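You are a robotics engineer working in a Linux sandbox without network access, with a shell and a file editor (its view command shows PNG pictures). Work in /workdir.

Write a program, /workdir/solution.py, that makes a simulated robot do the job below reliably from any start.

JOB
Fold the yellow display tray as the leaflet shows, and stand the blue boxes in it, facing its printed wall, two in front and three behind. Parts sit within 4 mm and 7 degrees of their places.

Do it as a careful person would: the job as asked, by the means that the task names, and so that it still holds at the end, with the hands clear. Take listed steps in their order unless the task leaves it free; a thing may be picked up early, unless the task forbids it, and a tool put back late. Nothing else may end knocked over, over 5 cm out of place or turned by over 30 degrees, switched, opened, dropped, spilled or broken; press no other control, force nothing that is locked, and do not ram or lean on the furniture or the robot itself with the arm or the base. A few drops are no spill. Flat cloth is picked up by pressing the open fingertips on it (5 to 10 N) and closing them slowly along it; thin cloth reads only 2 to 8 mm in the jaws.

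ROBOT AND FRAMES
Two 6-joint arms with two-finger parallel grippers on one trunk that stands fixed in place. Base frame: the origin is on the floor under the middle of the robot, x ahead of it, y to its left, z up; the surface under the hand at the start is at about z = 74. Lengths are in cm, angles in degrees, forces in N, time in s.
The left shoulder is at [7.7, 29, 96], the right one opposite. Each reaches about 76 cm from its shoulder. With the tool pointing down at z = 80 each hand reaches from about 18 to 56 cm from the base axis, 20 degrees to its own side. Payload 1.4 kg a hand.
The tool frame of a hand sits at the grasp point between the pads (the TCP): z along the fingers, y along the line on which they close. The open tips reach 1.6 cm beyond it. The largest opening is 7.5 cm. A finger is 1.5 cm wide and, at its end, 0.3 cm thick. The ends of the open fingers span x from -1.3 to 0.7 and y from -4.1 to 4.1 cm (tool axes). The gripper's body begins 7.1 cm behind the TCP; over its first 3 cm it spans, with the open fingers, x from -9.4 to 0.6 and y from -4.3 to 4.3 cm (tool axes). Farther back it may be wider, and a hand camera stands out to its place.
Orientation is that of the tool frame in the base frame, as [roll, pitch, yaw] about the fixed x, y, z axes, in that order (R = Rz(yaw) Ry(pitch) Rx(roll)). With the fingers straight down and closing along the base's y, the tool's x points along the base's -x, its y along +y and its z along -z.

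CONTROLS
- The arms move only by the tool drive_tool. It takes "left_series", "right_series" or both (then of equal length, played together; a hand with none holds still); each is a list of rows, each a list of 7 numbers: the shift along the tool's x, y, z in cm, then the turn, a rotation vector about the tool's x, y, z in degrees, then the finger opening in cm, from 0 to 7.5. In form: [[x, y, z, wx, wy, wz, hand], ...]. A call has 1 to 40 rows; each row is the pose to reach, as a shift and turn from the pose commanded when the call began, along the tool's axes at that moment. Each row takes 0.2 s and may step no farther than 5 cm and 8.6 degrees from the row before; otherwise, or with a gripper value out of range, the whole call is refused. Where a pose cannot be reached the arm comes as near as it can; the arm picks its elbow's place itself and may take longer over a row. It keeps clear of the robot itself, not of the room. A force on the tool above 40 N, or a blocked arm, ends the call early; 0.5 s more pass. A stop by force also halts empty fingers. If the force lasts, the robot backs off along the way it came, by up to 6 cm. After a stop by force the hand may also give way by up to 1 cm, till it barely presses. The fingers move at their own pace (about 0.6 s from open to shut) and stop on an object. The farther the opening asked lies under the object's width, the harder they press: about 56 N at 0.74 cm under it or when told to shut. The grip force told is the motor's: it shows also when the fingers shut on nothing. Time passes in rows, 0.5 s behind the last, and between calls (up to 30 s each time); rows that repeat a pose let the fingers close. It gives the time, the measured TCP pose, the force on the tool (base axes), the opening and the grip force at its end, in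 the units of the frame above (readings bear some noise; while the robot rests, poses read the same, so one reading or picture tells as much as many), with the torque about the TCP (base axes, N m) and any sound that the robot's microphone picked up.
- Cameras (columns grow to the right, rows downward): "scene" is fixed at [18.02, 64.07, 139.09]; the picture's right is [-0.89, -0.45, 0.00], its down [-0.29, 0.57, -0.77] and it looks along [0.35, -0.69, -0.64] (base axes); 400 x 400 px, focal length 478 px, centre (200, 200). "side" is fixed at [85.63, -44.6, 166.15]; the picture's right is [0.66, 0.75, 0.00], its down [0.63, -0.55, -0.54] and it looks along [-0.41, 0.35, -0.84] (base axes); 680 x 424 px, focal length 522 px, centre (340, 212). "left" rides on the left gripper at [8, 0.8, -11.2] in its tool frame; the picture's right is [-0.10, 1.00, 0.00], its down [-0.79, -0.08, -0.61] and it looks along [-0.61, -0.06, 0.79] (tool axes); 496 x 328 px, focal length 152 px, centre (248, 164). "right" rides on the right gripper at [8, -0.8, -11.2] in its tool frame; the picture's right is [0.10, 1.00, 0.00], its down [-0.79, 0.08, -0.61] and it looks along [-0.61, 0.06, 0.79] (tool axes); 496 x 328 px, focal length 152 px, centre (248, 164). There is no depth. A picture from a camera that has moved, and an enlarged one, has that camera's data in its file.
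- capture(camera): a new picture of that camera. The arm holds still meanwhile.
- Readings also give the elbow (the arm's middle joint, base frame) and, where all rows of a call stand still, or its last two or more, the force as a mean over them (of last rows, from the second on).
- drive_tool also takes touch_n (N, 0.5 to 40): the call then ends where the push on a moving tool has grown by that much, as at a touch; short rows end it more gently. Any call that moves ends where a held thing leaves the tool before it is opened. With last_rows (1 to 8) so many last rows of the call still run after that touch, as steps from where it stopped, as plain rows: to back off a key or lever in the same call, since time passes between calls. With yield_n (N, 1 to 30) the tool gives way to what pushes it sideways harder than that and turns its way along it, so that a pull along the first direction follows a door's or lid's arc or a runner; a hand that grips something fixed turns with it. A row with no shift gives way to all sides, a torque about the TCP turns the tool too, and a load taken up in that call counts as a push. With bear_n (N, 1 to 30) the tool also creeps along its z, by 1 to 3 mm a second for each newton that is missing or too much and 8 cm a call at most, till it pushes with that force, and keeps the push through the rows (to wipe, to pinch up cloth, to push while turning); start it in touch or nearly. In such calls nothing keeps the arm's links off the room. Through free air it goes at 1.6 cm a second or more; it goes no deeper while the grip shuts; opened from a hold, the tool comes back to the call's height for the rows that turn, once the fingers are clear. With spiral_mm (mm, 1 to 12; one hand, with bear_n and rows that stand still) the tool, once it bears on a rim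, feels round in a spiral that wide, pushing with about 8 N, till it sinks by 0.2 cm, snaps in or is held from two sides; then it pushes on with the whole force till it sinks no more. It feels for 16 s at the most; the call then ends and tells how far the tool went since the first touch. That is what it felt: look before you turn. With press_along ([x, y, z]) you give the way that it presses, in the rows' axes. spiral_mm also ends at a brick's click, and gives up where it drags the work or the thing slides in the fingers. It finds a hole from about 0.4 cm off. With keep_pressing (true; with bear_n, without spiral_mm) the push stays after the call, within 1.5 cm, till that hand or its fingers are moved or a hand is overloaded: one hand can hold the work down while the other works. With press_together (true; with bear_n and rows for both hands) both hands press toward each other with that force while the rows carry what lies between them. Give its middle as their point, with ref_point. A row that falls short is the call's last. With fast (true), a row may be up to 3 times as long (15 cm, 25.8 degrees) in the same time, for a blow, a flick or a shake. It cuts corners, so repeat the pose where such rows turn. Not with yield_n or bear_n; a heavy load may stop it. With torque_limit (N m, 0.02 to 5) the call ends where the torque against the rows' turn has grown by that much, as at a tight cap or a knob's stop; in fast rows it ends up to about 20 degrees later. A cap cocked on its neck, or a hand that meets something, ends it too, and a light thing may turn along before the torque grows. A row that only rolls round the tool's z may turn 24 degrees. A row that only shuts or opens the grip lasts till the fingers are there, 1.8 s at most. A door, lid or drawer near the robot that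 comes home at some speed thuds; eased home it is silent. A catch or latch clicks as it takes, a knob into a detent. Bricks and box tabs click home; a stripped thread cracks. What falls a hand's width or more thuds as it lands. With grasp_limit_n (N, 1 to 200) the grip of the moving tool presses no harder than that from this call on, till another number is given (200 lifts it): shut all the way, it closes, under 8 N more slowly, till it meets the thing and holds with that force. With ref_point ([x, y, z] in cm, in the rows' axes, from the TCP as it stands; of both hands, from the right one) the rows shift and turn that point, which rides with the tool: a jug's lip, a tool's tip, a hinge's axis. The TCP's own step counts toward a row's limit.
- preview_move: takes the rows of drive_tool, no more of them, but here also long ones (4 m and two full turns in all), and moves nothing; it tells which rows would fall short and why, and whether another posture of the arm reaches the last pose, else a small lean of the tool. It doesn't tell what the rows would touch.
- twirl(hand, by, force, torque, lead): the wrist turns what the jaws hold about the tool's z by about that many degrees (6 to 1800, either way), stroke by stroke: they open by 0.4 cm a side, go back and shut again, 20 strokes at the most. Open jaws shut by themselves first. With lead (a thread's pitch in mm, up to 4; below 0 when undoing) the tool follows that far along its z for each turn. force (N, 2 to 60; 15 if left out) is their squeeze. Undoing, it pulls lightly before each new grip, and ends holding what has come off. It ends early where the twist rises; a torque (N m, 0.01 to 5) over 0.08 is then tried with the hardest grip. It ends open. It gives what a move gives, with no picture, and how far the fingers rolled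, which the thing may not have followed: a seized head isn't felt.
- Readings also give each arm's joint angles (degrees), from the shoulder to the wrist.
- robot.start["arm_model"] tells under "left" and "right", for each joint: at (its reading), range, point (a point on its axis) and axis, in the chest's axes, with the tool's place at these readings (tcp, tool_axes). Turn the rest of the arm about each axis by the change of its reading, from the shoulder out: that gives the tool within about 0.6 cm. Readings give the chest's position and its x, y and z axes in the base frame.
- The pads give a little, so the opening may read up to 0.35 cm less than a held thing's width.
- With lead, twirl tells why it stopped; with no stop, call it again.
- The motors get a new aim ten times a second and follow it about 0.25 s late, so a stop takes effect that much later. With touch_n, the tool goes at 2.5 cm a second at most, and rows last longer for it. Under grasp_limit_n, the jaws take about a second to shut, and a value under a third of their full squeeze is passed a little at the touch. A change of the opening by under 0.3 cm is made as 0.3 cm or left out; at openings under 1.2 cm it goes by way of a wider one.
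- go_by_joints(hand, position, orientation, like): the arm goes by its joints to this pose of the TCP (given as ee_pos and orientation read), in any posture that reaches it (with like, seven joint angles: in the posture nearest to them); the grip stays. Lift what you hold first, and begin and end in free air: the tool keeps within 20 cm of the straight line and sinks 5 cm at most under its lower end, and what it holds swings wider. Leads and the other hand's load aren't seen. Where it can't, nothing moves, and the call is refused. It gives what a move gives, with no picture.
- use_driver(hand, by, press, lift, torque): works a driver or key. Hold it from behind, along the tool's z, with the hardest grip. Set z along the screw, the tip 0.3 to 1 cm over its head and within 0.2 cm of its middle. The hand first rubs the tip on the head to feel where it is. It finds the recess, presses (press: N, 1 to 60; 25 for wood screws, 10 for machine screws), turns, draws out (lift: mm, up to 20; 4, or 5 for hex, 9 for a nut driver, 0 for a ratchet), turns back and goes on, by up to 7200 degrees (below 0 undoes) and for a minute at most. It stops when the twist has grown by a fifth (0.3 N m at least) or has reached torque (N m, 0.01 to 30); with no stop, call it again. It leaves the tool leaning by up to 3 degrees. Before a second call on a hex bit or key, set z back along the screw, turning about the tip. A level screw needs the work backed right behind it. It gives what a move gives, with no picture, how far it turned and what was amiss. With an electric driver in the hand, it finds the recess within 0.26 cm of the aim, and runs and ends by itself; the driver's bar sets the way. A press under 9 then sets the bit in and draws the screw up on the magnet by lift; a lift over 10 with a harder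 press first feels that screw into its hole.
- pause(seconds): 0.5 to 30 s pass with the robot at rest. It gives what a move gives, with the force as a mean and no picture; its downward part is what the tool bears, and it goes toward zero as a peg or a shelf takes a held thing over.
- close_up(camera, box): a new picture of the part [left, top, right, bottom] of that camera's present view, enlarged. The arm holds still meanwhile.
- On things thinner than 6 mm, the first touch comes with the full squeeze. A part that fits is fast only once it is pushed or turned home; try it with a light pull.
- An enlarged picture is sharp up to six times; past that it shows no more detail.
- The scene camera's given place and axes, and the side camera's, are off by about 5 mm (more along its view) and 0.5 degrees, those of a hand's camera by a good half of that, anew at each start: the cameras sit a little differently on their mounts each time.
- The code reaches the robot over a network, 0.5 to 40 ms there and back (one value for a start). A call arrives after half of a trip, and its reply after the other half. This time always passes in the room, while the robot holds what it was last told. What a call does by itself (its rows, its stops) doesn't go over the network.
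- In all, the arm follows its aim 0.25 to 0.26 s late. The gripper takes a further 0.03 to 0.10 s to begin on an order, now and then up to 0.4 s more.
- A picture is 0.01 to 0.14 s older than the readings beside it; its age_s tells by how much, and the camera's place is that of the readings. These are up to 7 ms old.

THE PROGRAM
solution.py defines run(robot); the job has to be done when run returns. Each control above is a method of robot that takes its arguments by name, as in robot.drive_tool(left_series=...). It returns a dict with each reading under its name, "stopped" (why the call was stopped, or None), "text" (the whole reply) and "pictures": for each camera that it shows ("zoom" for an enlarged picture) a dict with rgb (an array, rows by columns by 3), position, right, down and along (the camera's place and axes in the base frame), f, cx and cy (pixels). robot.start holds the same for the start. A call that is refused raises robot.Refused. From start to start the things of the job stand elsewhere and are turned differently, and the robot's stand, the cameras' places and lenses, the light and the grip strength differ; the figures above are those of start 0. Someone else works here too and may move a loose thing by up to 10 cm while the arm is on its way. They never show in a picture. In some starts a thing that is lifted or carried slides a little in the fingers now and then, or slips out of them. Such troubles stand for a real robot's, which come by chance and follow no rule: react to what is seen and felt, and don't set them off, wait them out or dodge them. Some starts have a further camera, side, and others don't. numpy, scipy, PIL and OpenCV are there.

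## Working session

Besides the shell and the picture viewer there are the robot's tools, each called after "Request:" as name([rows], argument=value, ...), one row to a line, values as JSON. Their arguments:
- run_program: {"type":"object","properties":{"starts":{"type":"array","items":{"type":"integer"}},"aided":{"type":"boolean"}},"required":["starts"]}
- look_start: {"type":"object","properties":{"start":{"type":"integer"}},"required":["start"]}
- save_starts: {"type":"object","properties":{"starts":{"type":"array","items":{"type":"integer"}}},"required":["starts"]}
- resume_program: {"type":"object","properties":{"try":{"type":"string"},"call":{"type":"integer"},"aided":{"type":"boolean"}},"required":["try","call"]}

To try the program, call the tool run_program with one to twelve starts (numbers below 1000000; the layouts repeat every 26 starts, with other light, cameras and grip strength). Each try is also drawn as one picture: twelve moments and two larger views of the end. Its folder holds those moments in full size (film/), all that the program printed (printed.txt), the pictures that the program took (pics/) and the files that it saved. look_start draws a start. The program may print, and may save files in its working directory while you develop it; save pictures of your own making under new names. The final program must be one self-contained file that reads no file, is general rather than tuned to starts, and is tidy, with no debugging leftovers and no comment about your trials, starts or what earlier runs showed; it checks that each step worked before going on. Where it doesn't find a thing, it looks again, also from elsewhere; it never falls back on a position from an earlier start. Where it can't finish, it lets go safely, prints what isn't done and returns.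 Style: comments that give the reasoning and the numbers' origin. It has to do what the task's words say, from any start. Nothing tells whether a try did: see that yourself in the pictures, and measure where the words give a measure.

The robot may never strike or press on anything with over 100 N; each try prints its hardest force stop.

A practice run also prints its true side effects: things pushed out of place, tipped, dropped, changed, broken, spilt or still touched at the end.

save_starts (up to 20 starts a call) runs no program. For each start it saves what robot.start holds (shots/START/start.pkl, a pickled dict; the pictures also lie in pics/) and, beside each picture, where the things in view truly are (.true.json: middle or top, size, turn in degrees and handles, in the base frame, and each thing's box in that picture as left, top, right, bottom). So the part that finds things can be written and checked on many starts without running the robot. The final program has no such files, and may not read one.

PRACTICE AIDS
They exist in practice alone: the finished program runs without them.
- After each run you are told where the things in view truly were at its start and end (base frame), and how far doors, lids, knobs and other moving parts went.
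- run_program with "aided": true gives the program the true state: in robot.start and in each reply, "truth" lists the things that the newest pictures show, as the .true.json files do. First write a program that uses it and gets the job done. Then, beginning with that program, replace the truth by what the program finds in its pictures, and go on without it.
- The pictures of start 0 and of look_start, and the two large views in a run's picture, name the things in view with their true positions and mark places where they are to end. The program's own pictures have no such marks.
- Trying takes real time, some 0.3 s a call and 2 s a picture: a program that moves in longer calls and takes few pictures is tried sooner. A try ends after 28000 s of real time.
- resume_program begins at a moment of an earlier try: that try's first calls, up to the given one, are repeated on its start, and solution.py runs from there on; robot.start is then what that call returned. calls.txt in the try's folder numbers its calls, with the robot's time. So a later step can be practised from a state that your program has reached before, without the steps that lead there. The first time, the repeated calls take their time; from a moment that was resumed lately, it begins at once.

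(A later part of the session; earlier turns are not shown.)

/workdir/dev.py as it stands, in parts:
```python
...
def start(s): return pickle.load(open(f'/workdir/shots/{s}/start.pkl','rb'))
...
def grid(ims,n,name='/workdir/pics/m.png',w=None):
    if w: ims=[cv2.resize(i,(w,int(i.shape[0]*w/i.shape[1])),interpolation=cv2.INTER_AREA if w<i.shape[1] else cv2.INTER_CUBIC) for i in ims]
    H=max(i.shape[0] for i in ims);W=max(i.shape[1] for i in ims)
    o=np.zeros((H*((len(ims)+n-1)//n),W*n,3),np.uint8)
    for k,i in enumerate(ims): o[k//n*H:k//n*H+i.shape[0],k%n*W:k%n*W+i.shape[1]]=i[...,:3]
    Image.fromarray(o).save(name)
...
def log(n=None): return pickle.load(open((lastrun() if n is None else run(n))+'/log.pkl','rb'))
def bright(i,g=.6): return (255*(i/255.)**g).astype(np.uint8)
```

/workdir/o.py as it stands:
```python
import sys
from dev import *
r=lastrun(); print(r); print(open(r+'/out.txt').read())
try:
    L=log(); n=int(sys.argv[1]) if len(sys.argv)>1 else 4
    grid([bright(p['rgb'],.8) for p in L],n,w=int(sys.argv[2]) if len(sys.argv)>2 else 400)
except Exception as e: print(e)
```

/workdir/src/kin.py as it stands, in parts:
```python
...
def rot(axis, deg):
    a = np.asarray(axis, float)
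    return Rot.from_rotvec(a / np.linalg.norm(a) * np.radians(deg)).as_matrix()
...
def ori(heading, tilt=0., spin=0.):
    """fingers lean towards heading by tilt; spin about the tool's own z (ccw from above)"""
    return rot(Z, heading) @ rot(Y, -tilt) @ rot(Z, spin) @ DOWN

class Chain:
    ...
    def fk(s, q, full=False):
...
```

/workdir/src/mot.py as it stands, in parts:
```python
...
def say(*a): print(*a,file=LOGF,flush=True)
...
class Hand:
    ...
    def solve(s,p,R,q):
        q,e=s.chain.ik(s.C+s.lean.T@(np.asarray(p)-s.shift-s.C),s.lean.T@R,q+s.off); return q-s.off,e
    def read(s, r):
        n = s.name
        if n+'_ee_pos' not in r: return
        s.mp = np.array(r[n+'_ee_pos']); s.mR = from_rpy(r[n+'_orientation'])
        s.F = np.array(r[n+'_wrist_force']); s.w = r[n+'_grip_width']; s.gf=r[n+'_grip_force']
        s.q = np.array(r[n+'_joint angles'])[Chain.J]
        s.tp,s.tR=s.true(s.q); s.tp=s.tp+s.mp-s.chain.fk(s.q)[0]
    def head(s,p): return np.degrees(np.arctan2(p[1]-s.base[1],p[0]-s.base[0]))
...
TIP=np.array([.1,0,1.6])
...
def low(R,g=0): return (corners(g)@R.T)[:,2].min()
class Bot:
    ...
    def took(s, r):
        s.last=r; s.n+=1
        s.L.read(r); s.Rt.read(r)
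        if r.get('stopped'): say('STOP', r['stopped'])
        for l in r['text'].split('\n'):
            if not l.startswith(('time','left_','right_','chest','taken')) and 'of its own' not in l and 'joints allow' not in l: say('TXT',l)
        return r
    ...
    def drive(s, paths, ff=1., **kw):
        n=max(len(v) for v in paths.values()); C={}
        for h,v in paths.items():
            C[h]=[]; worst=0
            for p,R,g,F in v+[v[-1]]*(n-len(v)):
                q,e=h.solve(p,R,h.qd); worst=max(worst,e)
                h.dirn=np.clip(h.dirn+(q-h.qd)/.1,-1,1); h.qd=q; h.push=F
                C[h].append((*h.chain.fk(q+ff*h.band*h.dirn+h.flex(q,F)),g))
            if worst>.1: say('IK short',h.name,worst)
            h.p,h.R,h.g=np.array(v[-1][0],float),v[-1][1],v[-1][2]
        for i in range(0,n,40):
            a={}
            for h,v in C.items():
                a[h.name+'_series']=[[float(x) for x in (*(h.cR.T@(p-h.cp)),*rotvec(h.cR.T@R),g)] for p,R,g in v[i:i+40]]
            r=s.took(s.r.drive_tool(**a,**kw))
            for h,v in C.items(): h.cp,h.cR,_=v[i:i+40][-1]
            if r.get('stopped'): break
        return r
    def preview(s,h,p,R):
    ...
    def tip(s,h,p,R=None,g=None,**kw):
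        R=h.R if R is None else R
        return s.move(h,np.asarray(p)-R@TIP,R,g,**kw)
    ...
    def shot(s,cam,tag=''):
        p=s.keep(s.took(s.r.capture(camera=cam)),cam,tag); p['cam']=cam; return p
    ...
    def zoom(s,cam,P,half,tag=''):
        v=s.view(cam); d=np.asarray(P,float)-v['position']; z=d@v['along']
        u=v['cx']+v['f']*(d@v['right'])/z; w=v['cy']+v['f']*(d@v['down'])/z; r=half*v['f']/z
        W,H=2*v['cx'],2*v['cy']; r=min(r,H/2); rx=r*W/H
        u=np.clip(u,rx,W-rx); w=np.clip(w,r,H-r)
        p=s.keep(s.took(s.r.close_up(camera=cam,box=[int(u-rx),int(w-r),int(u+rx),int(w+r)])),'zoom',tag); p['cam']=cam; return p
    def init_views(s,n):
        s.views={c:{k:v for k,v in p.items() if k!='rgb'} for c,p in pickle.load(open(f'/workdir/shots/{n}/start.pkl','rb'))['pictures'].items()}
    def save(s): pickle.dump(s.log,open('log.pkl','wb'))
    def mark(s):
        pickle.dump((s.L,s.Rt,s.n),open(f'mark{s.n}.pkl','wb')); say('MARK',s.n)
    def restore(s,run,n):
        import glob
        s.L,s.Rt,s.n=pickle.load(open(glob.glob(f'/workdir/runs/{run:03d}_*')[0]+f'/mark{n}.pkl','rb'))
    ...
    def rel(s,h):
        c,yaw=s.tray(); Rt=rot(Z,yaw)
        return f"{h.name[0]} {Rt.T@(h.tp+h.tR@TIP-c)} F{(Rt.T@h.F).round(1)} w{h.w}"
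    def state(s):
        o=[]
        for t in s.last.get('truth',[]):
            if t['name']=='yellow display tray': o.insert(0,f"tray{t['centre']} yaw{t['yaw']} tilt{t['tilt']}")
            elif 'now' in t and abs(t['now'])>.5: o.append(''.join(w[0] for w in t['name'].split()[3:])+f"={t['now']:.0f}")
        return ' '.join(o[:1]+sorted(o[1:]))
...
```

Request:
resume_program(try="008_start11", call=21, aided=true)

```text
start 11: the program ran to its end; ended at 64 s after 42 calls; force stops 0; side effects: offer tray is still touched; picture: runs/012_start11/film.png
truly, at the start (base frame, cm): yellow display tray middle [47.2, -6.9, 74.1], turned -91.0 degrees; cistern block box middle [40.4, 20.1, 78.1], turned -107.0 degrees; cistern block box middle [49.7, 25.2, 78.1], turned -81.0 degrees; cistern block box middle [28.3, -24.8, 78.1], turned -69.0 degrees; cistern block box middle [41.0, -40.0, 78.1], turned -106.0 degrees; cistern block box middle [57.0, -37.3, 78.1], turned -111.0 degrees; yellow display tray left front ear middle [38.1, 7.4, 74.1], turned to 0.0 degrees (shut 90.0, open 0.0); yellow display tray left outer wall middle [47.6, 7.1, 74.1], turned to 0.0 degrees (shut 90.0, open 0.0); yellow display tray left wall top middle [47.6, 10.1, 74.1], turned to 0.0 degrees (shut 90.0, open 0.0); yellow display tray front wall middle [37.7, -6.7, 74.1], turned to 0.0 degrees (shut 90.0, open 0.0); yellow display tray left inner wall middle [47.7, 13.0, 74.1], turned to 0.0 degrees (shut 90.0, open 0.0); yellow display tray left back ear middle [57.0, 6.9, 74.1], turned to 0.0 degrees (shut 90.0, open 0.0); yellow display tray back wall middle [56.8, -7.1, 74.1], turned to 0.0 degrees (shut 90.0, open 0.0); yellow display tray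 right front ear middle [37.5, -20.8, 74.1], turned to 0.0 degrees (shut 90.0, open 0.0); yellow display tray right outer wall middle [46.9, -20.9, 74.1], turned to 0.0 degrees (shut 90.0, open 0.0); yellow display tray right wall top middle [46.8, -23.9, 74.1], turned to 0.0 degrees (shut 90.0, open 0.0)
truly, at the end (base frame, cm): yellow display tray middle [43.4, -3.0, 74.1], turned -100.0 degrees; cistern block box middle [39.5, 20.9, 78.1], turned -111.0 degrees; cistern block box middle [49.7, 25.2, 78.1], turned -81.0 degrees; cistern block box middle [28.3, -24.8, 78.1], turned -69.0 degrees; cistern block box middle [41.0, -40.0, 78.1], turned -106.0 degrees; cistern block box middle [57.0, -37.3, 78.1], turned -111.0 degrees; yellow display tray front wall middle [34.0, -1.3, 74.1], turned to -0.0 degrees (shut 90.0, open 0.0); yellow display tray back wall middle [52.8, -4.7, 74.2], turned to 0.0 degrees (shut 90.0, open 0.0); yellow display tray right front ear middle [31.6, -15.1, 74.2], turned to 0.0 degrees (shut 90.0, open 0.0); yellow display tray right outer wall middle [40.9, -16.8, 74.2], turned to 0.0 degrees (shut 90.0, open 0.0); yellow display tray left outer wall middle [45.9, 10.8, 74.2], turned to 0.0 degrees (shut 90.0, open 0.0); yellow display tray left back ear middle [55.2, 9.1, 74.2], turned to 0.0 degrees (shut 90.0, open 0.0); yellow display tray right wall top middle [40.3, -19.7, 74.2], turned to 0.0 degrees (shut 90.0, open 0.0); yellow display tray right back ear middle [50.1, -18.5, 74.2], turned to 0.0 degrees (shut 90.0, open 0.0); yellow display tray left wall top middle [46.4, 13.7, 74.2], turned to 0.1 degrees (shut 90.0, open 0.0); yellow display tray right inner wall middle [39.8, -22.6, 74.2], turned to 0.0 degrees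 (shut 90.0, open 0.0)
truly, parts that move: yellow display tray left front ear turns from 90 (shut) to 0 (open) degrees: 0 at the start, 0 to 0 on the way, 0 at the end; yellow display tray left outer wall turns from 90 (shut) to 0 (open) degrees: 0 at the start, 0 to 0 on the way, 0 at the end; yellow display tray left wall top turns from 90 (shut) to 0 (open) degrees: 0 at the start, 0 to 0.1 on the way, 0.1 at the end; yellow display tray front wall turns from 90 (shut) to 0 (open) degrees: 0 at the start, 0 to 0 on the way, -0 at the end; yellow display tray left inner wall turns from 90 (shut) to 0 (open) degrees: 0 at the start, 0 to 0 on the way, 0 at the end; yellow display tray left back ear turns from 90 (shut) to 0 (open) degrees: 0 at the start, 0 to 0 on the way, 0 at the end; yellow display tray back wall turns from 90 (shut) to 0 (open) degrees: 0 at the start, 0 to 0 on the way, 0 at the end; yellow display tray right front ear turns from 90 (shut) to 0 (open) degrees: 0 at the start, 0 to 0 on the way, 0 at the end
```

```bash
cd /workdir; python3 o.py
```

```text
/workdir/runs/012_start11
l [-0.35  2.79  0.01] F[-0.6  1.4 16.4] w7.51
TXT right hand out of reach, approached as far as the arm can: row 8 (row 8: the arm would meet the other arm; short by 0.6 cm and 5.0 degrees)
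MARK 27
== lean 0 0
r [  3.3  -12.76   1.41] F[ 0.4 -1.5  1.4] w0.0 tray[43.4, -3.0, 74.1] yaw-100.0 tilt0
TXT right hand out of reach, approached as far as the arm can: row 3 (row 3: the arm would meet the other arm; short by 0.6 cm and 1.0 degrees)
r [ 4.23 -9.64  1.84] F[-0.3  0.4  0. ] w0.0 tray[43.4, -3.0, 74.1] yaw-100.0 tilt0
TXT right hand out of reach, approached as far as the arm can: row 1 (row 1: the arm would meet the other arm; short by 0.5 cm and 1.0 degrees)
0 r [ 4.23 -9.64  1.84] F[-0.1 -0.7 -0.5] w0.0 tray[43.4, -3.0, 74.1] yaw-100.0 tilt0
1 r [ 4.23 -9.63  1.84] F[ 0.5 -0.9 -0.8] w0.0 tray[43.4, -3.0, 74.1] yaw-100.0 tilt0
2 r [ 4.23 -9.63  1.85] F[ 0.6 -0.8 -1.4] w0.0 tray[43.4, -3.0, 74.1] yaw-100.0 tilt0
TXT right hand out of reach, approached as far as the arm can: row 1 (row 1: the arm would meet the other arm; short by 0.3 cm and 0.0 degrees)
3 r [ 4.22 -9.62  1.85] F[-0.7 -1.7 -1.5] w0.0 tray[43.4, -3.0, 74.1] yaw-100.0 tilt0
TXT right hand out of reach, approached as far as the arm can: row 1 (row 1: the arm would meet the other arm; short by 0.3 cm and 0.0 degrees)
4 r [ 4.21 -9.62  1.85] F[-0.3  0.7 -1. ] w0.0 tray[43.4, -3.0, 74.1] yaw-100.0 tilt0
5 r [ 4.21 -9.61  1.86] F[-0.1  0.3 -0.9] w0.0 tray[43.4, -3.0, 74.1] yaw-100.0 tilt0
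== lean 10 0
r [  3.81 -14.64   0.19] F[ 2.9 -1.2  3.5] w0.0 tray[43.4, -3.0, 74.1] yaw-100.0 tilt0
r [  4.77 -11.33   0.84] F[ 1.3 -1.9  0.3] w0.0 tray[43.4, -3.0, 74.1] yaw-100.0 tilt0
0 r [  4.69 -10.98   1.  ] F[ 0.9 -1.9 -0.2] w0.0 tray[43.4, -3.0, 74.1] yaw-100.0 tilt0
1 r [  4.55 -10.82   1.11] F[-1.6 -0.6 -0.6] w0.0 tray[43.4, -3.0, 74.1] yaw-100.0 tilt0
2 r [  4.63 -10.6    1.26] F[-1.8  1.7 -2. ] w0.0 tray[43.4, -3.0, 74.1] yaw-100.0 tilt0
3 r [  4.54 -10.32   1.49] F[-1.1 -0.3 -1.5] w0.0 tray[43.4, -3.0, 74.1] yaw-100.0 tilt0
4 r [  4.39 -10.15   1.79] F[-1.  -0.4 -2.4] w0.0 tray[43.4, -3.0, 74.1] yaw-100.0 tilt0
5 r [ 4.36 -9.9   2.15] F[-0.2 -0.  -2.4] w0.0 tray[43.4, -3.0, 74.1] yaw-100.0 tilt0
== lean 5 2
r [  4.3  -13.92   0.23] F[ 3.2 -4.   3.8] w2.0 tray[43.4, -3.0, 74.1] yaw-100.0 tilt0
r [ 5.29 -9.92  0.83] F[ 4.2 -2.6  1.3] w2.0 tray[43.4, -3.0, 74.1] yaw-100.0 tilt0
0 r [ 5.06 -9.34  1.1 ] F[-0.7 -0.3 -2. ] w2.0 tray[43.4, -3.0, 74.1] yaw-100.0 tilt0
1 r [ 5.01 -9.12  1.15] F[-0.5 -0.6 -2.4] w2.0 tray[43.4, -3.0, 74.1] yaw-100.0 tilt0
2 r [ 5.03 -8.99  1.27] F[-0.3 -0.2 -1.8] w2.0 tray[43.4, -3.0, 74.1] yaw-100.0 tilt0
3 r [ 4.8  -8.6   1.76] F[-2.5  1.2 -0.8] w2.0 tray[43.4, -3.0, 74.1] yaw-100.0 tilt0
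4 r [ 4.8  -8.59  1.78] F[-0.7 -1.  -1.2] w2.0 tray[43.4, -3.0, 74.1] yaw-100.0 tilt0
5 r [ 4.77 -8.41  2.07] F[-0.1 -0.9 -2.9] w2.0 tray[43.4, -3.0, 74.1] yaw-100.0 tilt0
MARK 63
```

View /workdir/pics/m.png

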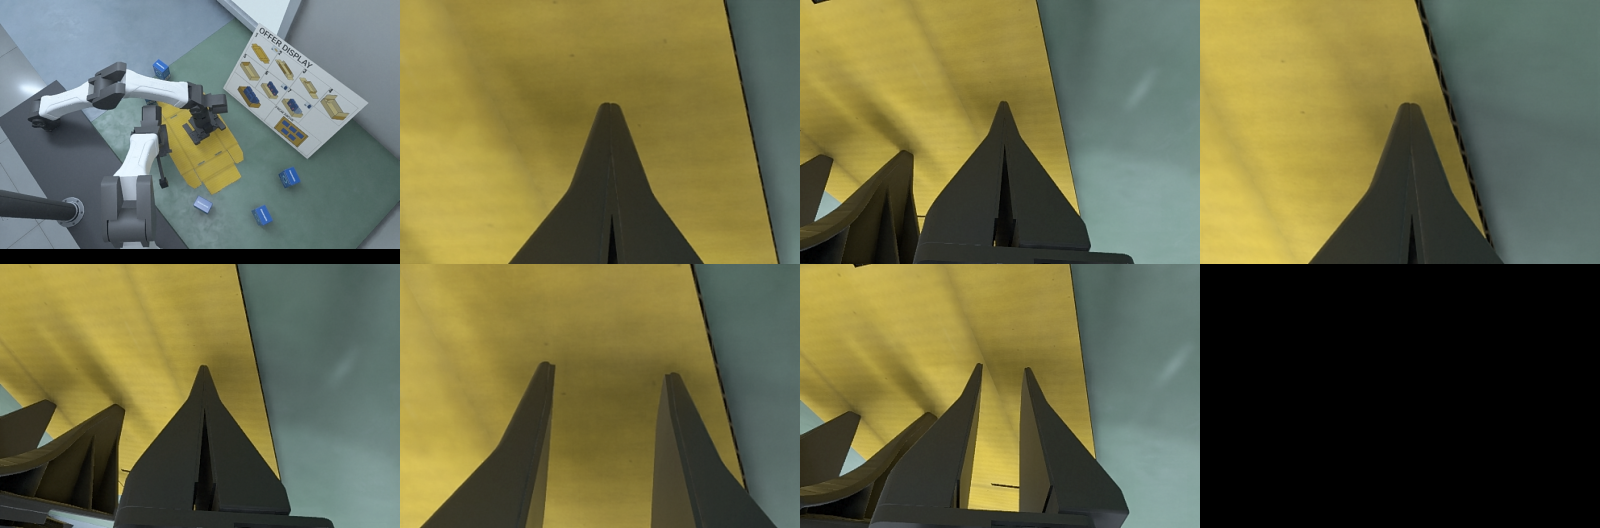

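```bash
cd /workdir; cat >> src/mot.py <<'E'
def _tool_spheres():
    S=[]
    for x in(-7.9,-5.5,-3.2,-.9):
        for y in(-2.9,0,2.9): S.append((x,y,-8.6,1.9))
    S+=[(-4.3,0,z,3.2) for z in(-12,-14.5,-17)]+[(-8.3,0,-11.3,2.2)]
    S+=[(x,0,-12.3,1.) for x in(0,2,4,6)]+[(8.3,0,-11.7,2.)]
    return np.array(S)
TS=_tool_spheres()
def spheres(h,q,g=0,true=True):
    p,R,pts,axs=h.chain.fk(q+(h.off if true else 0),True)
    F=[(x,s*(g/2+r*.5),z,r) for s in(1,-1) for x,z,r in((.1,1.1,.5),(-.2,0,.7),(-.5,-1.5,1),(-.6,-3.3,1.2),(-2.2,-3.6,1),(-.9,-5.5,1.5),(-3.5,-5.7,1.5),(-6,-6.6,1.2))]
    T=np.vstack([F,TS]); S=[np.c_[T[:,:3]@R.T+p,T[:,3]]]
    S.append([[*(pts[4]+np.sign(axs[4]@(pts[4]-pts[3]))*axs[4]*1.5),3.7],[*(pts[3]+pts[4])/2,3.5]])
    S.append([[*(pts[3]+(pts[2]-pts[3])*t),4.2] for t in np.linspace(0,1,8)])
    S.append([[*(pts[1]+(pts[2]-pts[1])*t),4.8] for t in np.linspace(.3,1,5)])
    return np.vstack(S)
def gap(A,B): return (np.linalg.norm(A[:,None,:3]-B[None,:,:3],axis=2)-A[:,None,3]-B[None,:,3]).min()
E
cat > plan.py <<'E'
import os,sys; os.chdir('/tmp'); sys.path[:0]=['/workdir','/workdir/src']
from mot import *
from dev import *
class F: start=start(11)
B=Bot(F); L,R=B.L,B.Rt
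def frame(c,yaw):
    Rt=rot(Z,yaw); c=np.array([*c,74.])
    return (lambda x,y,z: c+Rt@np.array([x,y,z],float)),yaw+90
def S(h,p,o,g=0):
    q,e=h.solve(p-o@TIP,o,np.array([h.head(p)*-h.side,30,90,40,90,0])); return spheres(h,q,g),q.round(),round(e,2)
def pair(l,r):
    a,b=S(L,*l),S(R,*r); return f"gap {gap(a[0],b[0]):.1f} L{a[1]} {a[2]} R{b[1]} {b[2]}"
E
python3 - <<'E'
from plan import *
T,a=frame((43.4,-3),-100)
print(pair((T(0,3,0),ori(a-90,20),7.5),(T(1,-13.1,6),ori(a+90,10),0)))
print(pair((T(0,3,0),ori(a-90,20),7.5),(T(4.2,-9.6,1.8),ori(a+75,10),0)))
print(pair((T(-8,0,0),ori(-35,20),0),(T(5,-7,4),rot(rot(Z,a)@Y,-15)@ori(a+90,10),0)))
for tl in(20,35):
  for tr in (0,10,20,30):
    print(tl,tr,pair((T(-4,1,0),ori(a-90,tl),7.5),(T(2,-10,0),ori(a+90,tr),0)))
E
```

```text
gap -2.7 L[ 38.  65.  54.  51.  72. -61.] 0.01 R[ 50.  31. 103.  37.  85. -29.] 0.0
gap 0.0 L[ 38.  65.  54.  51.  72. -61.] 0.01 R[ 43.  35. 108.  28.  86. -22.] 0.0
gap 2.7 L[33. 46. 93. 21. 89. -2.] 0.0 R[ 45.  28. 116.  19.  96. -37.] 0.01
20 0 gap 0.1 L[ 35.  56.  72.  43.  72. -64.] 0.0 R[ 48.  47.  92.  41.  90. -32.] 0.0
20 10 gap 0.9 L[ 35.  56.  72.  43.  72. -64.] 0.0 R[ 46.  40. 104.  28.  84. -34.] 0.01
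20 20 gap 1.2 L[ 35.  56.  72.  43.  72. -64.] 0.0 R[ 43.  34. 115.  14.  78. -36.] 0.0
20 30 gap 1.4 L[ 35.  56.  72.  43.  72. -64.] 0.0 R[ 39.  31. 125.   1.  71. -37.] 0.0
35 0 gap 0.6 L[ 29.  53.  83.  32.  57. -67.] 0.01 R[ 48.  47.  92.  41.  90. -32.] 0.0
35 10 gap 0.9 L[ 29.  53.  83.  32.  57. -67.] 0.01 R[ 46.  40. 104.  28.  84. -34.] 0.01
35 20 gap 1.5 L[ 29.  53.  83.  32.  57. -67.] 0.01 R[ 43.  34. 115.  14.  78. -36.] 0.0
35 30 gap 2.4 L[ 29.  53.  83.  32.  57. -67.] 0.01 R[ 39.  31. 125.   1.  71. -37.] 0.0
```

```bash
cd /workdir
python3 - <<'E'
s=open('src/mot.py').read()
s=s.replace("            if r.get('stopped'): break\n","            if r.get('stopped') or 'out of reach' in r['text']:\n                s.save(); raise RuntimeError('short')\n")
open('src/mot.py','w').write(s)
E
cat > solution.py <<'E'
import sys; sys.path.insert(0,'/workdir/src')
from mot import *
def run(robot):
    B=Bot(robot); B.init_views(11); B.restore(8,21); L,R=B.L,B.Rt
    T,a=B.frame(); V=lambda x,y,z:T(x,y,z)-T(0,0,0)
    B.tip(L,T(-8,0,4)); o=ori(a-70,25)
    B.tip(L,T(-4,2,4),o,7.5); B.tip(L,T(-4,2,.45),step=.7); B.tip(L,T(-4,2,.45),F=(0,0,-22)); say(B.rel(L))
    x=6
    B.tip(R,T(x,-13.1,6),ori(a+90,10),0)
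    B.shot('side')
    B.mark()
    for lean,g in((0,0),(10,0),(5,2)):
        T,a=B.frame();ax=rot(Z,a)@Y
        say('== lean',lean,g)
        o=rot(ax,-lean)@ori(a+90,10); z0=(o@TIP)[2]-low(o)
        sh=o[:,1]*g/2*np.sign(o[:,1]@V(0,1,0)); e=.2 if g==0 else -.1
        B.tip(R,T(x,-13.,3)+sh,o,g);B.tip(R,T(x,-13.,z0)+sh,step=.7)
        B.tip(R,T(x,-12.27-e,z0)+sh,step=.3,F=V(0,2,-1.5)); say(B.rel(R),B.state())
        B.tip(R,T(x,-12.27-e,z0)+sh,step=.3,F=V(0,7,-1.5)); say(B.rel(R),B.state())
        B.zoom('right',R.mp+R.mR@TIP,2.5)
        for fz in(0,1,2,3,4,5):
            B.tip(R,T(x,-12.27-e,z0)+sh,step=.3,F=V(0,7,fz)); say(fz,B.rel(R),B.state())
            if 'fw' in B.state(): break
        B.zoom('right',R.mp,6)
        if 'fw' in B.state(): break
    B.mark()
    B.save()
E
```

```text
(no output)
```

Request:
resume_program(try="008_start11", call=21, aided=true)

```text
start 11: the program ran to its end; ended at 45 s after 17 calls; force stops 0; side effects: offer tray is still touched; offer tray front is still touched; picture: runs/013_start11/film.png
truly, at the start (base frame, cm): yellow display tray middle [47.2, -6.9, 74.1], turned -91.0 degrees; cistern block box middle [40.4, 20.1, 78.1], turned -107.0 degrees; cistern block box middle [49.7, 25.2, 78.1], turned -81.0 degrees; cistern block box middle [28.3, -24.8, 78.1], turned -69.0 degrees; cistern block box middle [41.0, -40.0, 78.1], turned -106.0 degrees; cistern block box middle [57.0, -37.3, 78.1], turned -111.0 degrees; yellow display tray left front ear middle [38.1, 7.4, 74.1], turned to 0.0 degrees (shut 90.0, open 0.0); yellow display tray left outer wall middle [47.6, 7.1, 74.1], turned to 0.0 degrees (shut 90.0, open 0.0); yellow display tray left wall top middle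 [47.6, 10.1, 74.1], turned to 0.0 degrees (shut 90.0, open 0.0); yellow display tray front wall middle [37.7, -6.7, 74.1], turned to 0.0 degrees (shut 90.0, open 0.0); yellow display tray left inner wall middle [47.7, 13.0, 74.1], turned to 0.0 degrees (shut 90.0, open 0.0); yellow display tray left back ear middle [57.0, 6.9, 74.1], turned to 0.0 degrees (shut 90.0, open 0.0); yellow display tray back wall middle [56.8, -7.1, 74.1], turned to 0.0 degrees (shut 90.0, open 0.0); yellow display tray right front ear middle [37.5, -20.8, 74.1], turned to 0.0 degrees (shut 90.0, open 0.0); yellow display tray right outer wall middle [46.9, -20.9, 74.1], turned to 0.0 degrees (shut 90.0, open 0.0); yellow display tray right wall top middle [46.8, -23.9, 74.1], turned to 0.0 degrees (shut 90.0, open 0.0)
truly, at the end (base frame, cm): yellow display tray middle [43.4, -3.0, 74.1], turned -100.0 degrees; cistern block box middle [39.5, 20.9, 78.1], turned -111.0 degrees; cistern block box middle [49.7, 25.2, 78.1], turned -81.0 degrees; cistern block box middle [28.3, -24.8, 78.1], turned -69.0 degrees; cistern block box middle [41.0, -40.0, 78.1], turned -106.0 degrees; cistern block box middle [57.0, -37.3, 78.1], turned -111.0 degrees; yellow display tray front wall middle [34.0, -1.3, 74.2], turned to 1.1 degrees (shut 90.0, open 0.0); yellow display tray right front ear middle [31.6, -15.2, 74.2], turned to 0.0 degrees (shut 90.0, open 0.0); yellow display tray back wall middle [52.8, -4.7, 74.2], turned to 0.0 degrees (shut 90.0, open 0.0); yellow display tray left outer wall middle [45.9, 10.8, 74.2], turned to 0.0 degrees (shut 90.0, open 0.0); yellow display tray left back ear middle [55.2, 9.2, 74.2], turned to 0.0 degrees (shut 90.0, open 0.0); yellow display tray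 left wall top middle [46.4, 13.7, 74.2], turned to 0.1 degrees (shut 90.0, open 0.0); yellow display tray left front ear middle [36.6, 12.5, 74.2], turned to 0.0 degrees (shut 90.0, open 0.0); yellow display tray right outer wall middle [40.9, -16.8, 74.2], turned to 0.0 degrees (shut 90.0, open 0.0); yellow display tray left inner wall middle [46.9, 16.6, 74.2], turned to 0.0 degrees (shut 90.0, open 0.0); yellow display tray right wall top middle [40.4, -19.7, 74.2], turned to 0.0 degrees (shut 90.0, open 0.0)
truly, parts that move: yellow display tray left front ear turns from 90 (shut) to 0 (open) degrees: 0 at the start, 0 to 0 on the way, 0 at the end; yellow display tray left outer wall turns from 90 (shut) to 0 (open) degrees: 0 at the start, 0 to 0 on the way, 0 at the end; yellow display tray left wall top turns from 90 (shut) to 0 (open) degrees: 0 at the start, 0 to 0.1 on the way, 0.1 at the end; yellow display tray front wall turns from 90 (shut) to 0 (open) degrees: 0 at the start, 0 to 1.1 on the way, 1.1 at the end; yellow display tray left inner wall turns from 90 (shut) to 0 (open) degrees: 0 at the start, 0 to 0 on the way, 0 at the end; yellow display tray left back ear turns from 90 (shut) to 0 (open) degrees: 0 at the start, 0 to 0 on the way, 0 at the end; yellow display tray back wall turns from 90 (shut) to 0 (open) degrees: 0 at the start, 0 to 0 on the way, 0 at the end; yellow display tray right front ear turns from 90 (shut) to 0 (open) degrees: 0 at the start, 0 to 0 on the way, 0 at the end
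```

```bash
cd /workdir; python3 o.py
```

```text
/workdir/runs/013_start11
l [-4.43  1.38 -0.19] F[-0.6  3.4 23.2] w7.51
MARK 27
== lean 0 0
r [  6.03 -12.25   0.1 ] F[ 1.3 -2.5  1.2] w0.0 tray[43.4, -3.0, 74.1] yaw-100.0 tilt0
r [  5.91 -12.02   0.14] F[ 0.7 -7.6  1.2] w0.0 tray[43.4, -3.0, 74.1] yaw-100.0 tilt0
0 r [  5.89 -12.02   0.15] F[ 3.  -8.1  0.5] w0.0 tray[43.4, -3.0, 74.1] yaw-100.0 tilt0
1 r [  5.89 -12.02   0.16] F[ 1.6 -7.2 -0.1] w0.0 tray[43.4, -3.0, 74.1] yaw-100.0 tilt0
2 r [  5.88 -12.01   0.18] F[ 1.9 -7.2  0.1] w0.0 tray[43.4, -3.0, 74.1] yaw-100.0 tilt0
3 r [  5.87 -12.01   0.19] F[ 3.5 -8.9 -0.8] w0.0 tray[43.4, -3.0, 74.1] yaw-100.0 tilt0
4 r [  5.87 -12.01   0.21] F[ 3.9 -7.8 -1.4] w0.0 tray[43.4, -3.0, 74.1] yaw-100.0 tilt0 fw=1
MARK 38
```

View /workdir/pics/m.png

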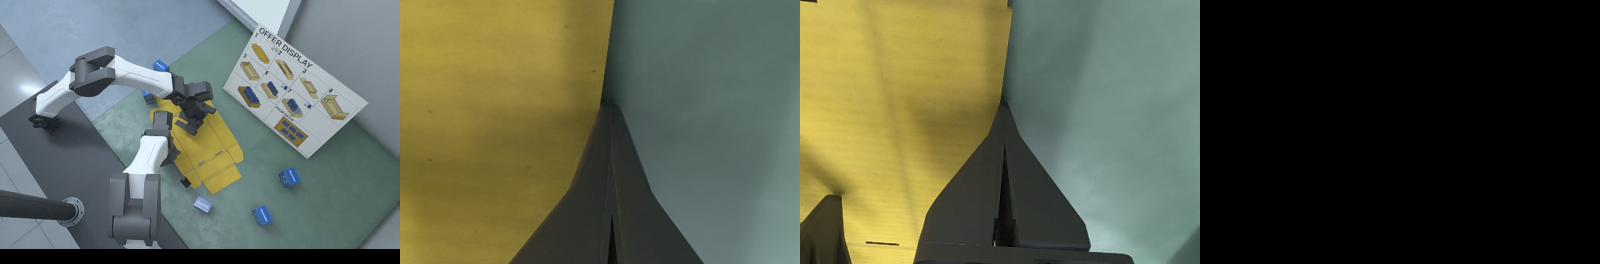

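```bash
cd /workdir; cat > solution.py <<'E'
import sys; sys.path.insert(0,'/workdir/src')
from mot import *
def run(robot):
    B=Bot(robot); B.init_views(11); B.restore(13,38); L,R=B.L,B.Rt
    T,a=B.frame(); V=lambda x,y,z:T(x,y,z)-T(0,0,0)
    x=6
    for ang in(4,8,12,20,30,45,60):
        t=np.radians(ang); r=5.37; f=7 if ang<40 else 4
        B.tip(R,T(x,-6.9-r*np.cos(t)-.2,.1+r*np.sin(t)),step=.3,F=V(0,f*np.cos(t)+3*np.sin(t),3*np.cos(t)-f*np.sin(t))); say(ang,B.rel(R),B.state())
        if ang in(12,30,60): B.zoom('right',R.mp,6)
    B.tip(R,T(x,-13.5,5)); say('free',B.state())
    B.zoom('right',R.mp,6)
    B.took(robot.pause(seconds=5)); say(B.state())
    B.mark()
    B.save()
E
```

```text
(no output)
```

Request:
resume_program(try="013_start11", call=38, aided=true)

```text
start 11: the program ran to its end; ended at 60 s after 13 calls; force stops 0; side effects: offer tray is still touched; picture: runs/014_start11/film.png
truly, at the start (base frame, cm): yellow display tray middle [47.2, -6.9, 74.1], turned -91.0 degrees; cistern block box middle [40.4, 20.1, 78.1], turned -107.0 degrees; cistern block box middle [49.7, 25.2, 78.1], turned -81.0 degrees; cistern block box middle [28.3, -24.8, 78.1], turned -69.0 degrees; cistern block box middle [41.0, -40.0, 78.1], turned -106.0 degrees; cistern block box middle [57.0, -37.3, 78.1], turned -111.0 degrees; yellow display tray left front ear middle [38.1, 7.4, 74.1], turned to 0.0 degrees (shut 90.0, open 0.0); yellow display tray left outer wall middle [47.6, 7.1, 74.1], turned to 0.0 degrees (shut 90.0, open 0.0); yellow display tray left wall top middle [47.6, 10.1, 74.1], turned to 0.0 degrees (shut 90.0, open 0.0); yellow display tray front wall middle [37.7, -6.7, 74.1], turned to 0.0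 degrees (shut 90.0, open 0.0); yellow display tray left inner wall middle [47.7, 13.0, 74.1], turned to 0.0 degrees (shut 90.0, open 0.0); yellow display tray left back ear middle [57.0, 6.9, 74.1], turned to 0.0 degrees (shut 90.0, open 0.0); yellow display tray back wall middle [56.8, -7.1, 74.1], turned to 0.0 degrees (shut 90.0, open 0.0); yellow display tray right front ear middle [37.5, -20.8, 74.1], turned to 0.0 degrees (shut 90.0, open 0.0); yellow display tray right outer wall middle [46.9, -20.9, 74.1], turned to 0.0 degrees (shut 90.0, open 0.0); yellow display tray right wall top middle [46.8, -23.9, 74.1], turned to 0.0 degrees (shut 90.0, open 0.0)
truly, at the end (base frame, cm): yellow display tray middle [43.4, -3.0, 74.1], turned -100.0 degrees; cistern block box middle [39.5, 20.9, 78.1], turned -111.0 degrees; cistern block box middle [49.7, 25.2, 78.1], turned -81.0 degrees; cistern block box middle [28.3, -24.8, 78.1], turned -69.0 degrees; cistern block box middle [41.0, -40.0, 78.1], turned -106.0 degrees; cistern block box middle [57.0, -37.3, 78.1], turned -111.0 degrees; yellow display tray back wall middle [52.8, -4.7, 74.2], turned to 0.0 degrees (shut 90.0, open 0.0); yellow display tray left outer wall middle [45.9, 10.8, 74.2], turned to 0.0 degrees (shut 90.0, open 0.0); yellow display tray front wall middle [34.0, -1.3, 74.2], turned to 0.7 degrees (shut 90.0, open 0.0); yellow display tray right front ear middle [31.6, -15.2, 74.2], turned to 0.0 degrees (shut 90.0, open 0.0); yellow display tray left back ear middle [55.2, 9.2, 74.2], turned to 0.0 degrees (shut 90.0, open 0.0); yellow display tray left wall top middle [46.4, 13.7, 74.2], turned to 0.1 degrees (shut 90.0, open 0.0); yellow display tray left front ear middle [36.6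, 12.5, 74.2], turned to 0.0 degrees (shut 90.0, open 0.0); yellow display tray left inner wall middle [46.9, 16.6, 74.2], turned to 0.0 degrees (shut 90.0, open 0.0); yellow display tray right outer wall middle [40.9, -16.8, 74.2], turned to 0.0 degrees (shut 90.0, open 0.0); yellow display tray right wall top middle [40.4, -19.7, 74.2], turned to 0.0 degrees (shut 90.0, open 0.0)
truly, parts that move: yellow display tray left front ear turns from 90 (shut) to 0 (open) degrees: 0 at the start, 0 to 0 on the way, 0 at the end; yellow display tray left outer wall turns from 90 (shut) to 0 (open) degrees: 0 at the start, 0 to 0 on the way, 0 at the end; yellow display tray left wall top turns from 90 (shut) to 0 (open) degrees: 0 at the start, 0 to 0.1 on the way, 0.1 at the end; yellow display tray front wall turns from 90 (shut) to 0 (open) degrees: 0 at the start, 0 to 4.1 on the way, 0.7 at the end; yellow display tray left inner wall turns from 90 (shut) to 0 (open) degrees: 0 at the start, 0 to 0 on the way, 0 at the end; yellow display tray left back ear turns from 90 (shut) to 0 (open) degrees: 0 at the start, 0 to 0 on the way, 0 at the end; yellow display tray back wall turns from 90 (shut) to 0 (open) degrees: 0 at the start, 0 to 0 on the way, 0 at the end; yellow display tray right front ear turns from 90 (shut) to 0 (open) degrees: 0 at the start, 0 to 0 on the way, 0 at the end
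```

```bash
cd /workdir; python3 o.py; tail -n 2 runs/013*/calls.txt
```

```text
/workdir/runs/014_start11
4 r [  5.84 -11.98   0.54] F[ 1.1 -5.8 -3.1] w0.0 tray[43.4, -3.0, 74.1] yaw-100.0 tilt0 fw=4
8 r [ 4.22 -8.23  2.44] F[-1.1 -2.2 -1.2] w0.0 tray[43.4, -3.0, 74.1] yaw-100.0 tilt0 fw=1
12 r [ 4.31 -7.84  2.62] F[-1.4 -0.  -2.2] w0.0 tray[43.4, -3.0, 74.1] yaw-100.0 tilt0 fw=1
20 r [ 4.17 -7.3   3.3 ] F[-1.1  1.9 -3.1] w0.0 tray[43.4, -3.0, 74.1] yaw-100.0 tilt0 fw=1
30 r [ 4.39 -6.98  3.84] F[ 0.7 -0.7 -1.5] w0.0 tray[43.4, -3.0, 74.1] yaw-100.0 tilt0 fw=1
45 r [ 4.97 -7.69  4.55] F[-1.4  0.5 -1.4] w0.0 tray[43.4, -3.0, 74.1] yaw-100.0 tilt0 fw=1
60 r [ 5.23 -6.84  5.06] F[ 1.3 -1.7  0.5] w0.0 tray[43.4, -3.0, 74.1] yaw-100.0 tilt0 fw=1
free tray[43.4, -3.0, 74.1] yaw-100.0 tilt0 fw=1
tray[43.4, -3.0, 74.1] yaw-100.0 tilt0 fw=1
MARK 51

37 44.8 s drive_tool
38 44.8 s close_up
```

View /workdir/pics/m.png

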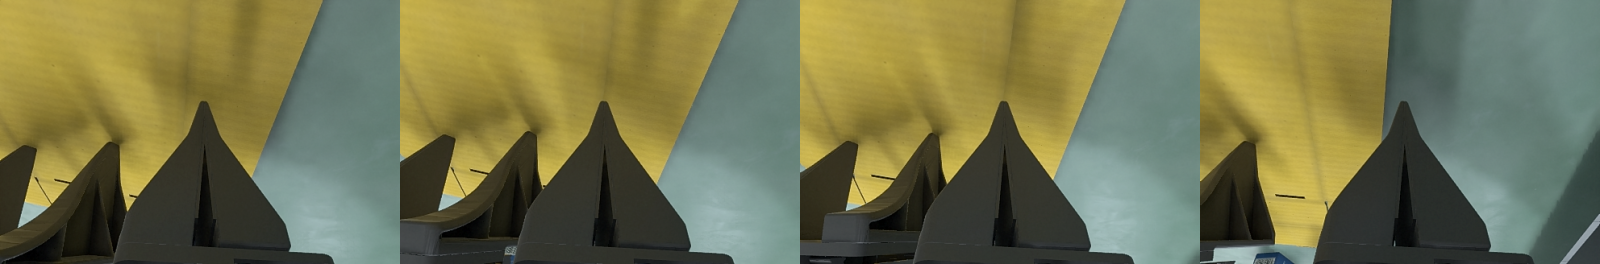

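```bash
cd /workdir; cat > solution.py <<'E'
import sys; sys.path.insert(0,'/workdir/src')
from mot import *
def run(robot):
    B=Bot(robot); B.init_views(11); B.restore(13,27); L,R=B.L,B.Rt
    T,a=B.frame(); V=lambda x,y,z:T(x,y,z)-T(0,0,0)
    x=7
    fw=lambda:[t['now'] for t in B.last['truth'] if 'front wall' in t['name']][0]
    for lean,g in((10,4),(20,3),(15,0),(25,0)):
        T,a=B.frame();ax=rot(Z,a)@Y
        say('== lean',lean,g)
        o=rot(ax,-lean)@ori(a+90,10); z0=(o@TIP)[2]-low(o)
        sh=o[:,1]*g/2*np.sign(o[:,1]@V(0,1,0)); e=.2 if g==0 else -.1
        B.tip(R,T(x,-13.,3)+sh,o,g);B.tip(R,T(x,-13.,z0)+sh,step=.7)
        B.tip(R,T(x,-12.27-e,z0)+sh,step=.3,F=V(0,2,-2)); say(B.rel(R),B.state())
        B.tip(R,T(x,-12.27-e,z0)+sh,step=.3,F=V(0,7,-2)); say(B.rel(R),B.state())
        B.zoom('right',R.mp+R.mR@TIP,2.5)
        for angs in((0,2,4,7,10),(14,18,22),(26,30,35)):
            P=[]
            for ang in angs:
                t=np.radians(ang); r=5.37; f=7
                P.append((T(x,-6.9-r*np.cos(t)-e,z0+r*np.sin(t))+sh-o@TIP,o,g,V(0,f*np.cos(t)+2*np.sin(t),2*np.cos(t)-f*np.sin(t))))
            B.drive({R:P}); say(ang,B.rel(R),B.state())
            if fw()<3: break
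        B.zoom('right',R.mp,6)
        if fw()>10: break
    B.mark()
    B.save()
E
```

```text
(no output)
```

Request:
resume_program(try="013_start11", call=27, aided=true)

```text
start 11: the program ran to its end; ended at 62 s after 28 calls; force stops 0; side effects: offer tray is still touched; picture: runs/015_start11/film.png
truly, at the start (base frame, cm): yellow display tray middle [47.2, -6.9, 74.1], turned -91.0 degrees; cistern block box middle [40.4, 20.1, 78.1], turned -107.0 degrees; cistern block box middle [49.7, 25.2, 78.1], turned -81.0 degrees; cistern block box middle [28.3, -24.8, 78.1], turned -69.0 degrees; cistern block box middle [41.0, -40.0, 78.1], turned -106.0 degrees; cistern block box middle [57.0, -37.3, 78.1], turned -111.0 degrees; yellow display tray left front ear middle [38.1, 7.4, 74.1], turned to 0.0 degrees (shut 90.0, open 0.0); yellow display tray left outer wall middle [47.6, 7.1, 74.1], turned to 0.0 degrees (shut 90.0, open 0.0); yellow display tray left wall top middle [47.6, 10.1, 74.1], turned to 0.0 degrees (shut 90.0, open 0.0); yellow display tray front wall middle [37.7, -6.7, 74.1], turned to 0.0 degrees (shut 90.0, open 0.0); yellow display tray left inner wall middle [47.7, 13.0, 74.1], turned to 0.0 degrees (shut 90.0, open 0.0); yellow display tray left back ear middle [57.0, 6.9, 74.1], turned to 0.0 degrees (shut 90.0, open 0.0); yellow display tray back wall middle [56.8, -7.1, 74.1], turned to 0.0 degrees (shut 90.0, open 0.0); yellow display tray right front ear middle [37.5, -20.8, 74.1], turned to 0.0 degrees (shut 90.0, open 0.0); yellow display tray right outer wall middle [46.9, -20.9, 74.1], turned to 0.0 degrees (shut 90.0, open 0.0); yellow display tray right wall top middle [46.8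, -23.9, 74.1], turned to 0.0 degrees (shut 90.0, open 0.0)
truly, at the end (base frame, cm): yellow display tray middle [43.8, -3.1, 74.1], turned -99.0 degrees; cistern block box middle [39.4, 20.9, 78.1], turned -112.0 degrees; cistern block box middle [49.7, 25.2, 78.1], turned -81.0 degrees; cistern block box middle [28.3, -24.8, 78.1], turned -69.0 degrees; cistern block box middle [41.0, -40.0, 78.1], turned -106.0 degrees; cistern block box middle [57.0, -37.3, 78.1], turned -111.0 degrees; yellow display tray front wall middle [34.3, -1.6, 74.2], turned to 0.4 degrees (shut 90.0, open 0.0); yellow display tray right front ear middle [32.3, -15.5, 74.2], turned to 0.0 degrees (shut 90.0, open 0.0); yellow display tray left outer wall middle [45.9, 10.8, 74.2], turned to 0.1 degrees (shut 90.0, open 0.0); yellow display tray back wall middle [53.3, -4.5, 74.2], turned to 0.0 degrees (shut 90.0, open 0.0); yellow display tray left wall top middle [46.4, 13.7, 74.2], turned to 0.1 degrees (shut 90.0, open 0.0); yellow display tray left back ear middle [55.3, 9.4, 74.2], turned to 0.0 degrees (shut 90.0, open 0.0); yellow display tray right outer wall middle [41.7, -16.9, 74.2], turned to 0.0 degrees (shut 90.0, open 0.0); yellow display tray left front ear middle [36.6, 12.3, 74.2], turned to 0.0 degrees (shut 90.0, open 0.0); yellow display tray left inner wall middle [46.8, 16.6, 74.2], turned to 0.1 degrees (shut 90.0, open 0.0); yellow display tray right wall top middle [41.2, -19.8, 74.2], turned to 0.0 degrees (shut 90.0, open 0.0)
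truly, parts that move: yellow display tray left front ear turns from 90 (shut) to 0 (open) degrees: 0 at the start, 0 to 0 on the way, 0 at the end; yellow display tray left outer wall turns from 90 (shut) to 0 (open) degrees: 0 at the start, 0 to 0.1 on the way, 0.1 at the end; yellow display tray left wall top turns from 90 (shut) to 0 (open) degrees: 0 at the start, 0 to 0.1 on the way, 0.1 at the end; yellow display tray front wall turns from 90 (shut) to 0 (open) degrees: 0 at the start, 0 to 1 on the way, 0.4 at the end; yellow display tray left inner wall turns from 90 (shut) to 0 (open) degrees: 0 at the start, 0 to 0.1 on the way, 0.1 at the end; yellow display tray left back ear turns from 90 (shut) to 0 (open) degrees: 0 at the start, 0 to 0 on the way, 0 at the end; yellow display tray back wall turns from 90 (shut) to 0 (open) degrees: 0 at the start, 0 to 0 on the way, 0 at the end; yellow display tray right front ear turns from 90 (shut) to 0 (open) degrees: 0 at the start, 0 to 0 on the way, 0 at the end
```

```bash
cd /workdir; python3 o.py
```

```text
/workdir/runs/015_start11
== lean 10 4
r [  7.2  -10.85   0.43] F[ 2.3 -5.8  4.2] w4.03 tray[43.4, -3.0, 74.1] yaw-100.0 tilt0
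r [ 6.9  -9.79  0.65] F[-1.  -5.9  0.9] w4.03 tray[43.4, -3.0, 74.1] yaw-100.0 tilt0
10 r [ 5.72 -6.15  3.29] F[ 0.2 -0.2 -1.9] w4.0 tray[43.5, -3.0, 74.1] yaw-100.0 tilt0 fw=1
== lean 20 3
r [  7.32 -11.57   0.67] F[ 1.7 -7.2  7.4] w3.03 tray[43.5, -3.0, 74.1] yaw-100.0 tilt0 fw=1
r [  7.03 -10.33   0.94] F[-0.2 -5.8  2.5] w3.03 tray[43.6, -3.0, 74.1] yaw-100.0 tilt0 fw=1
10 r [ 5.5  -7.42  3.77] F[-1.4  1.  -2.7] w3.0 tray[43.7, -3.0, 74.1] yaw-99.0 tilt0
== lean 15 0
r [  7.27 -12.88   0.14] F[-0.1 -4.5  4.4] w0.0 tray[43.7, -3.0, 74.1] yaw-99.0 tilt0
r [  6.9  -11.99   0.2 ] F[ 2.6 -9.1  1.4] w0.0 tray[43.7, -3.0, 74.1] yaw-99.0 tilt0
10 r [ 5.63 -8.92  3.  ] F[ 0.5 -0.8 -1.9] w0.0 tray[43.7, -3.0, 74.1] yaw-99.0 tilt0 fw=1
== lean 25 0
r [  7.17 -12.54   0.2 ] F[ 2.7 -4.9  4.9] w0.0 tray[43.7, -3.0, 74.1] yaw-99.0 tilt0 fw=1
r [  6.78 -12.02   0.35] F[ 1.4 -7.6  2.8] w0.0 tray[43.7, -3.0, 74.1] yaw-99.0 tilt0 fw=1
10 r [ 5.71 -9.25  3.23] F[ 0.6 -1.  -1.2] w0.0 tray[43.8, -3.1, 74.1] yaw-99.0 tilt0
MARK 55
```

View /workdir/pics/m.png

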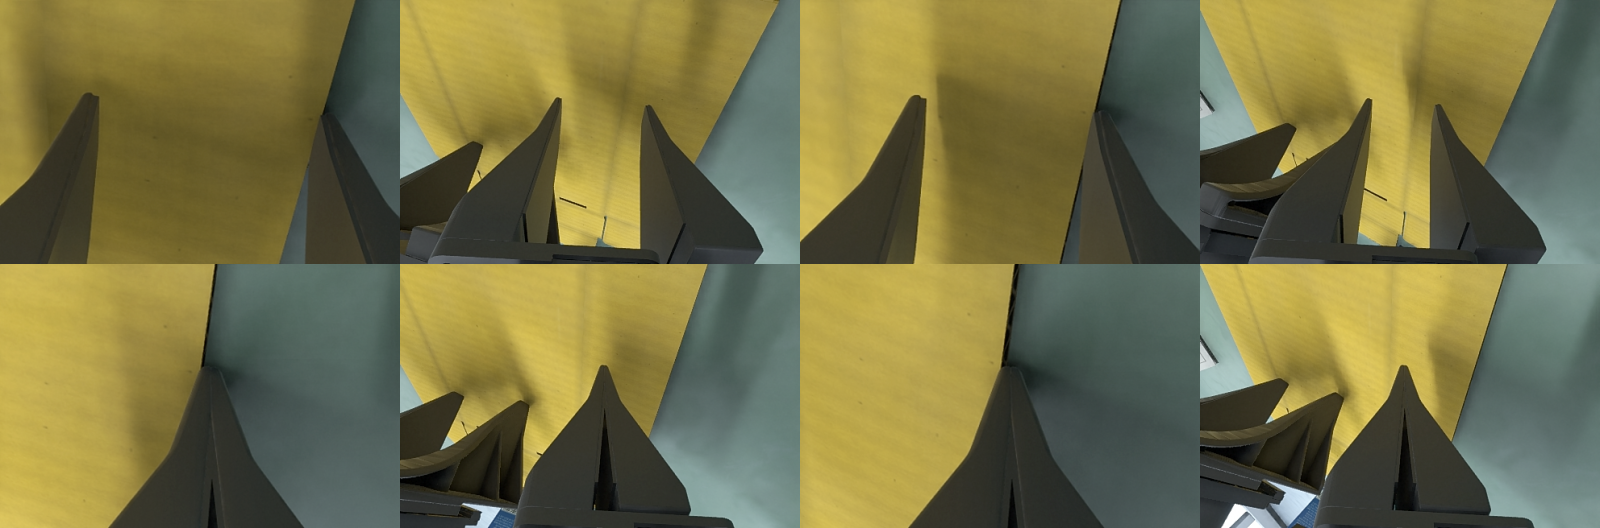

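```bash
cd /workdir; python3 - <<'E'
from dev import *
A=log(15);Bq=log(13);C=log(12)
ims=[]
for p,(u,v) in ((A[0],(400,140)),(A[2],(372,140)),(A[4],(256,130)),(A[6],(256,130)),(Bq[1],(260,130)),(C[5],(185,125))):
    ims.append(cv2.resize(bright(p['rgb'][v-50:v+70,u-60:u+60],.5),None,fx=4,fy=4,interpolation=cv2.INTER_CUBIC)); print(p['f'])
p=[p for p in log(7) if p['tag']=='shape' and p['cam']=='side'][2]
ims.append(cv2.resize(bright(p['rgb'][70:190,310:430],.6),None,fx=4,fy=4,interpolation=cv2.INTER_CUBIC))
grid(ims,4,w=400)
E
```

```text
979.3
979.3
979.3
979.3
979.3
979.3
```

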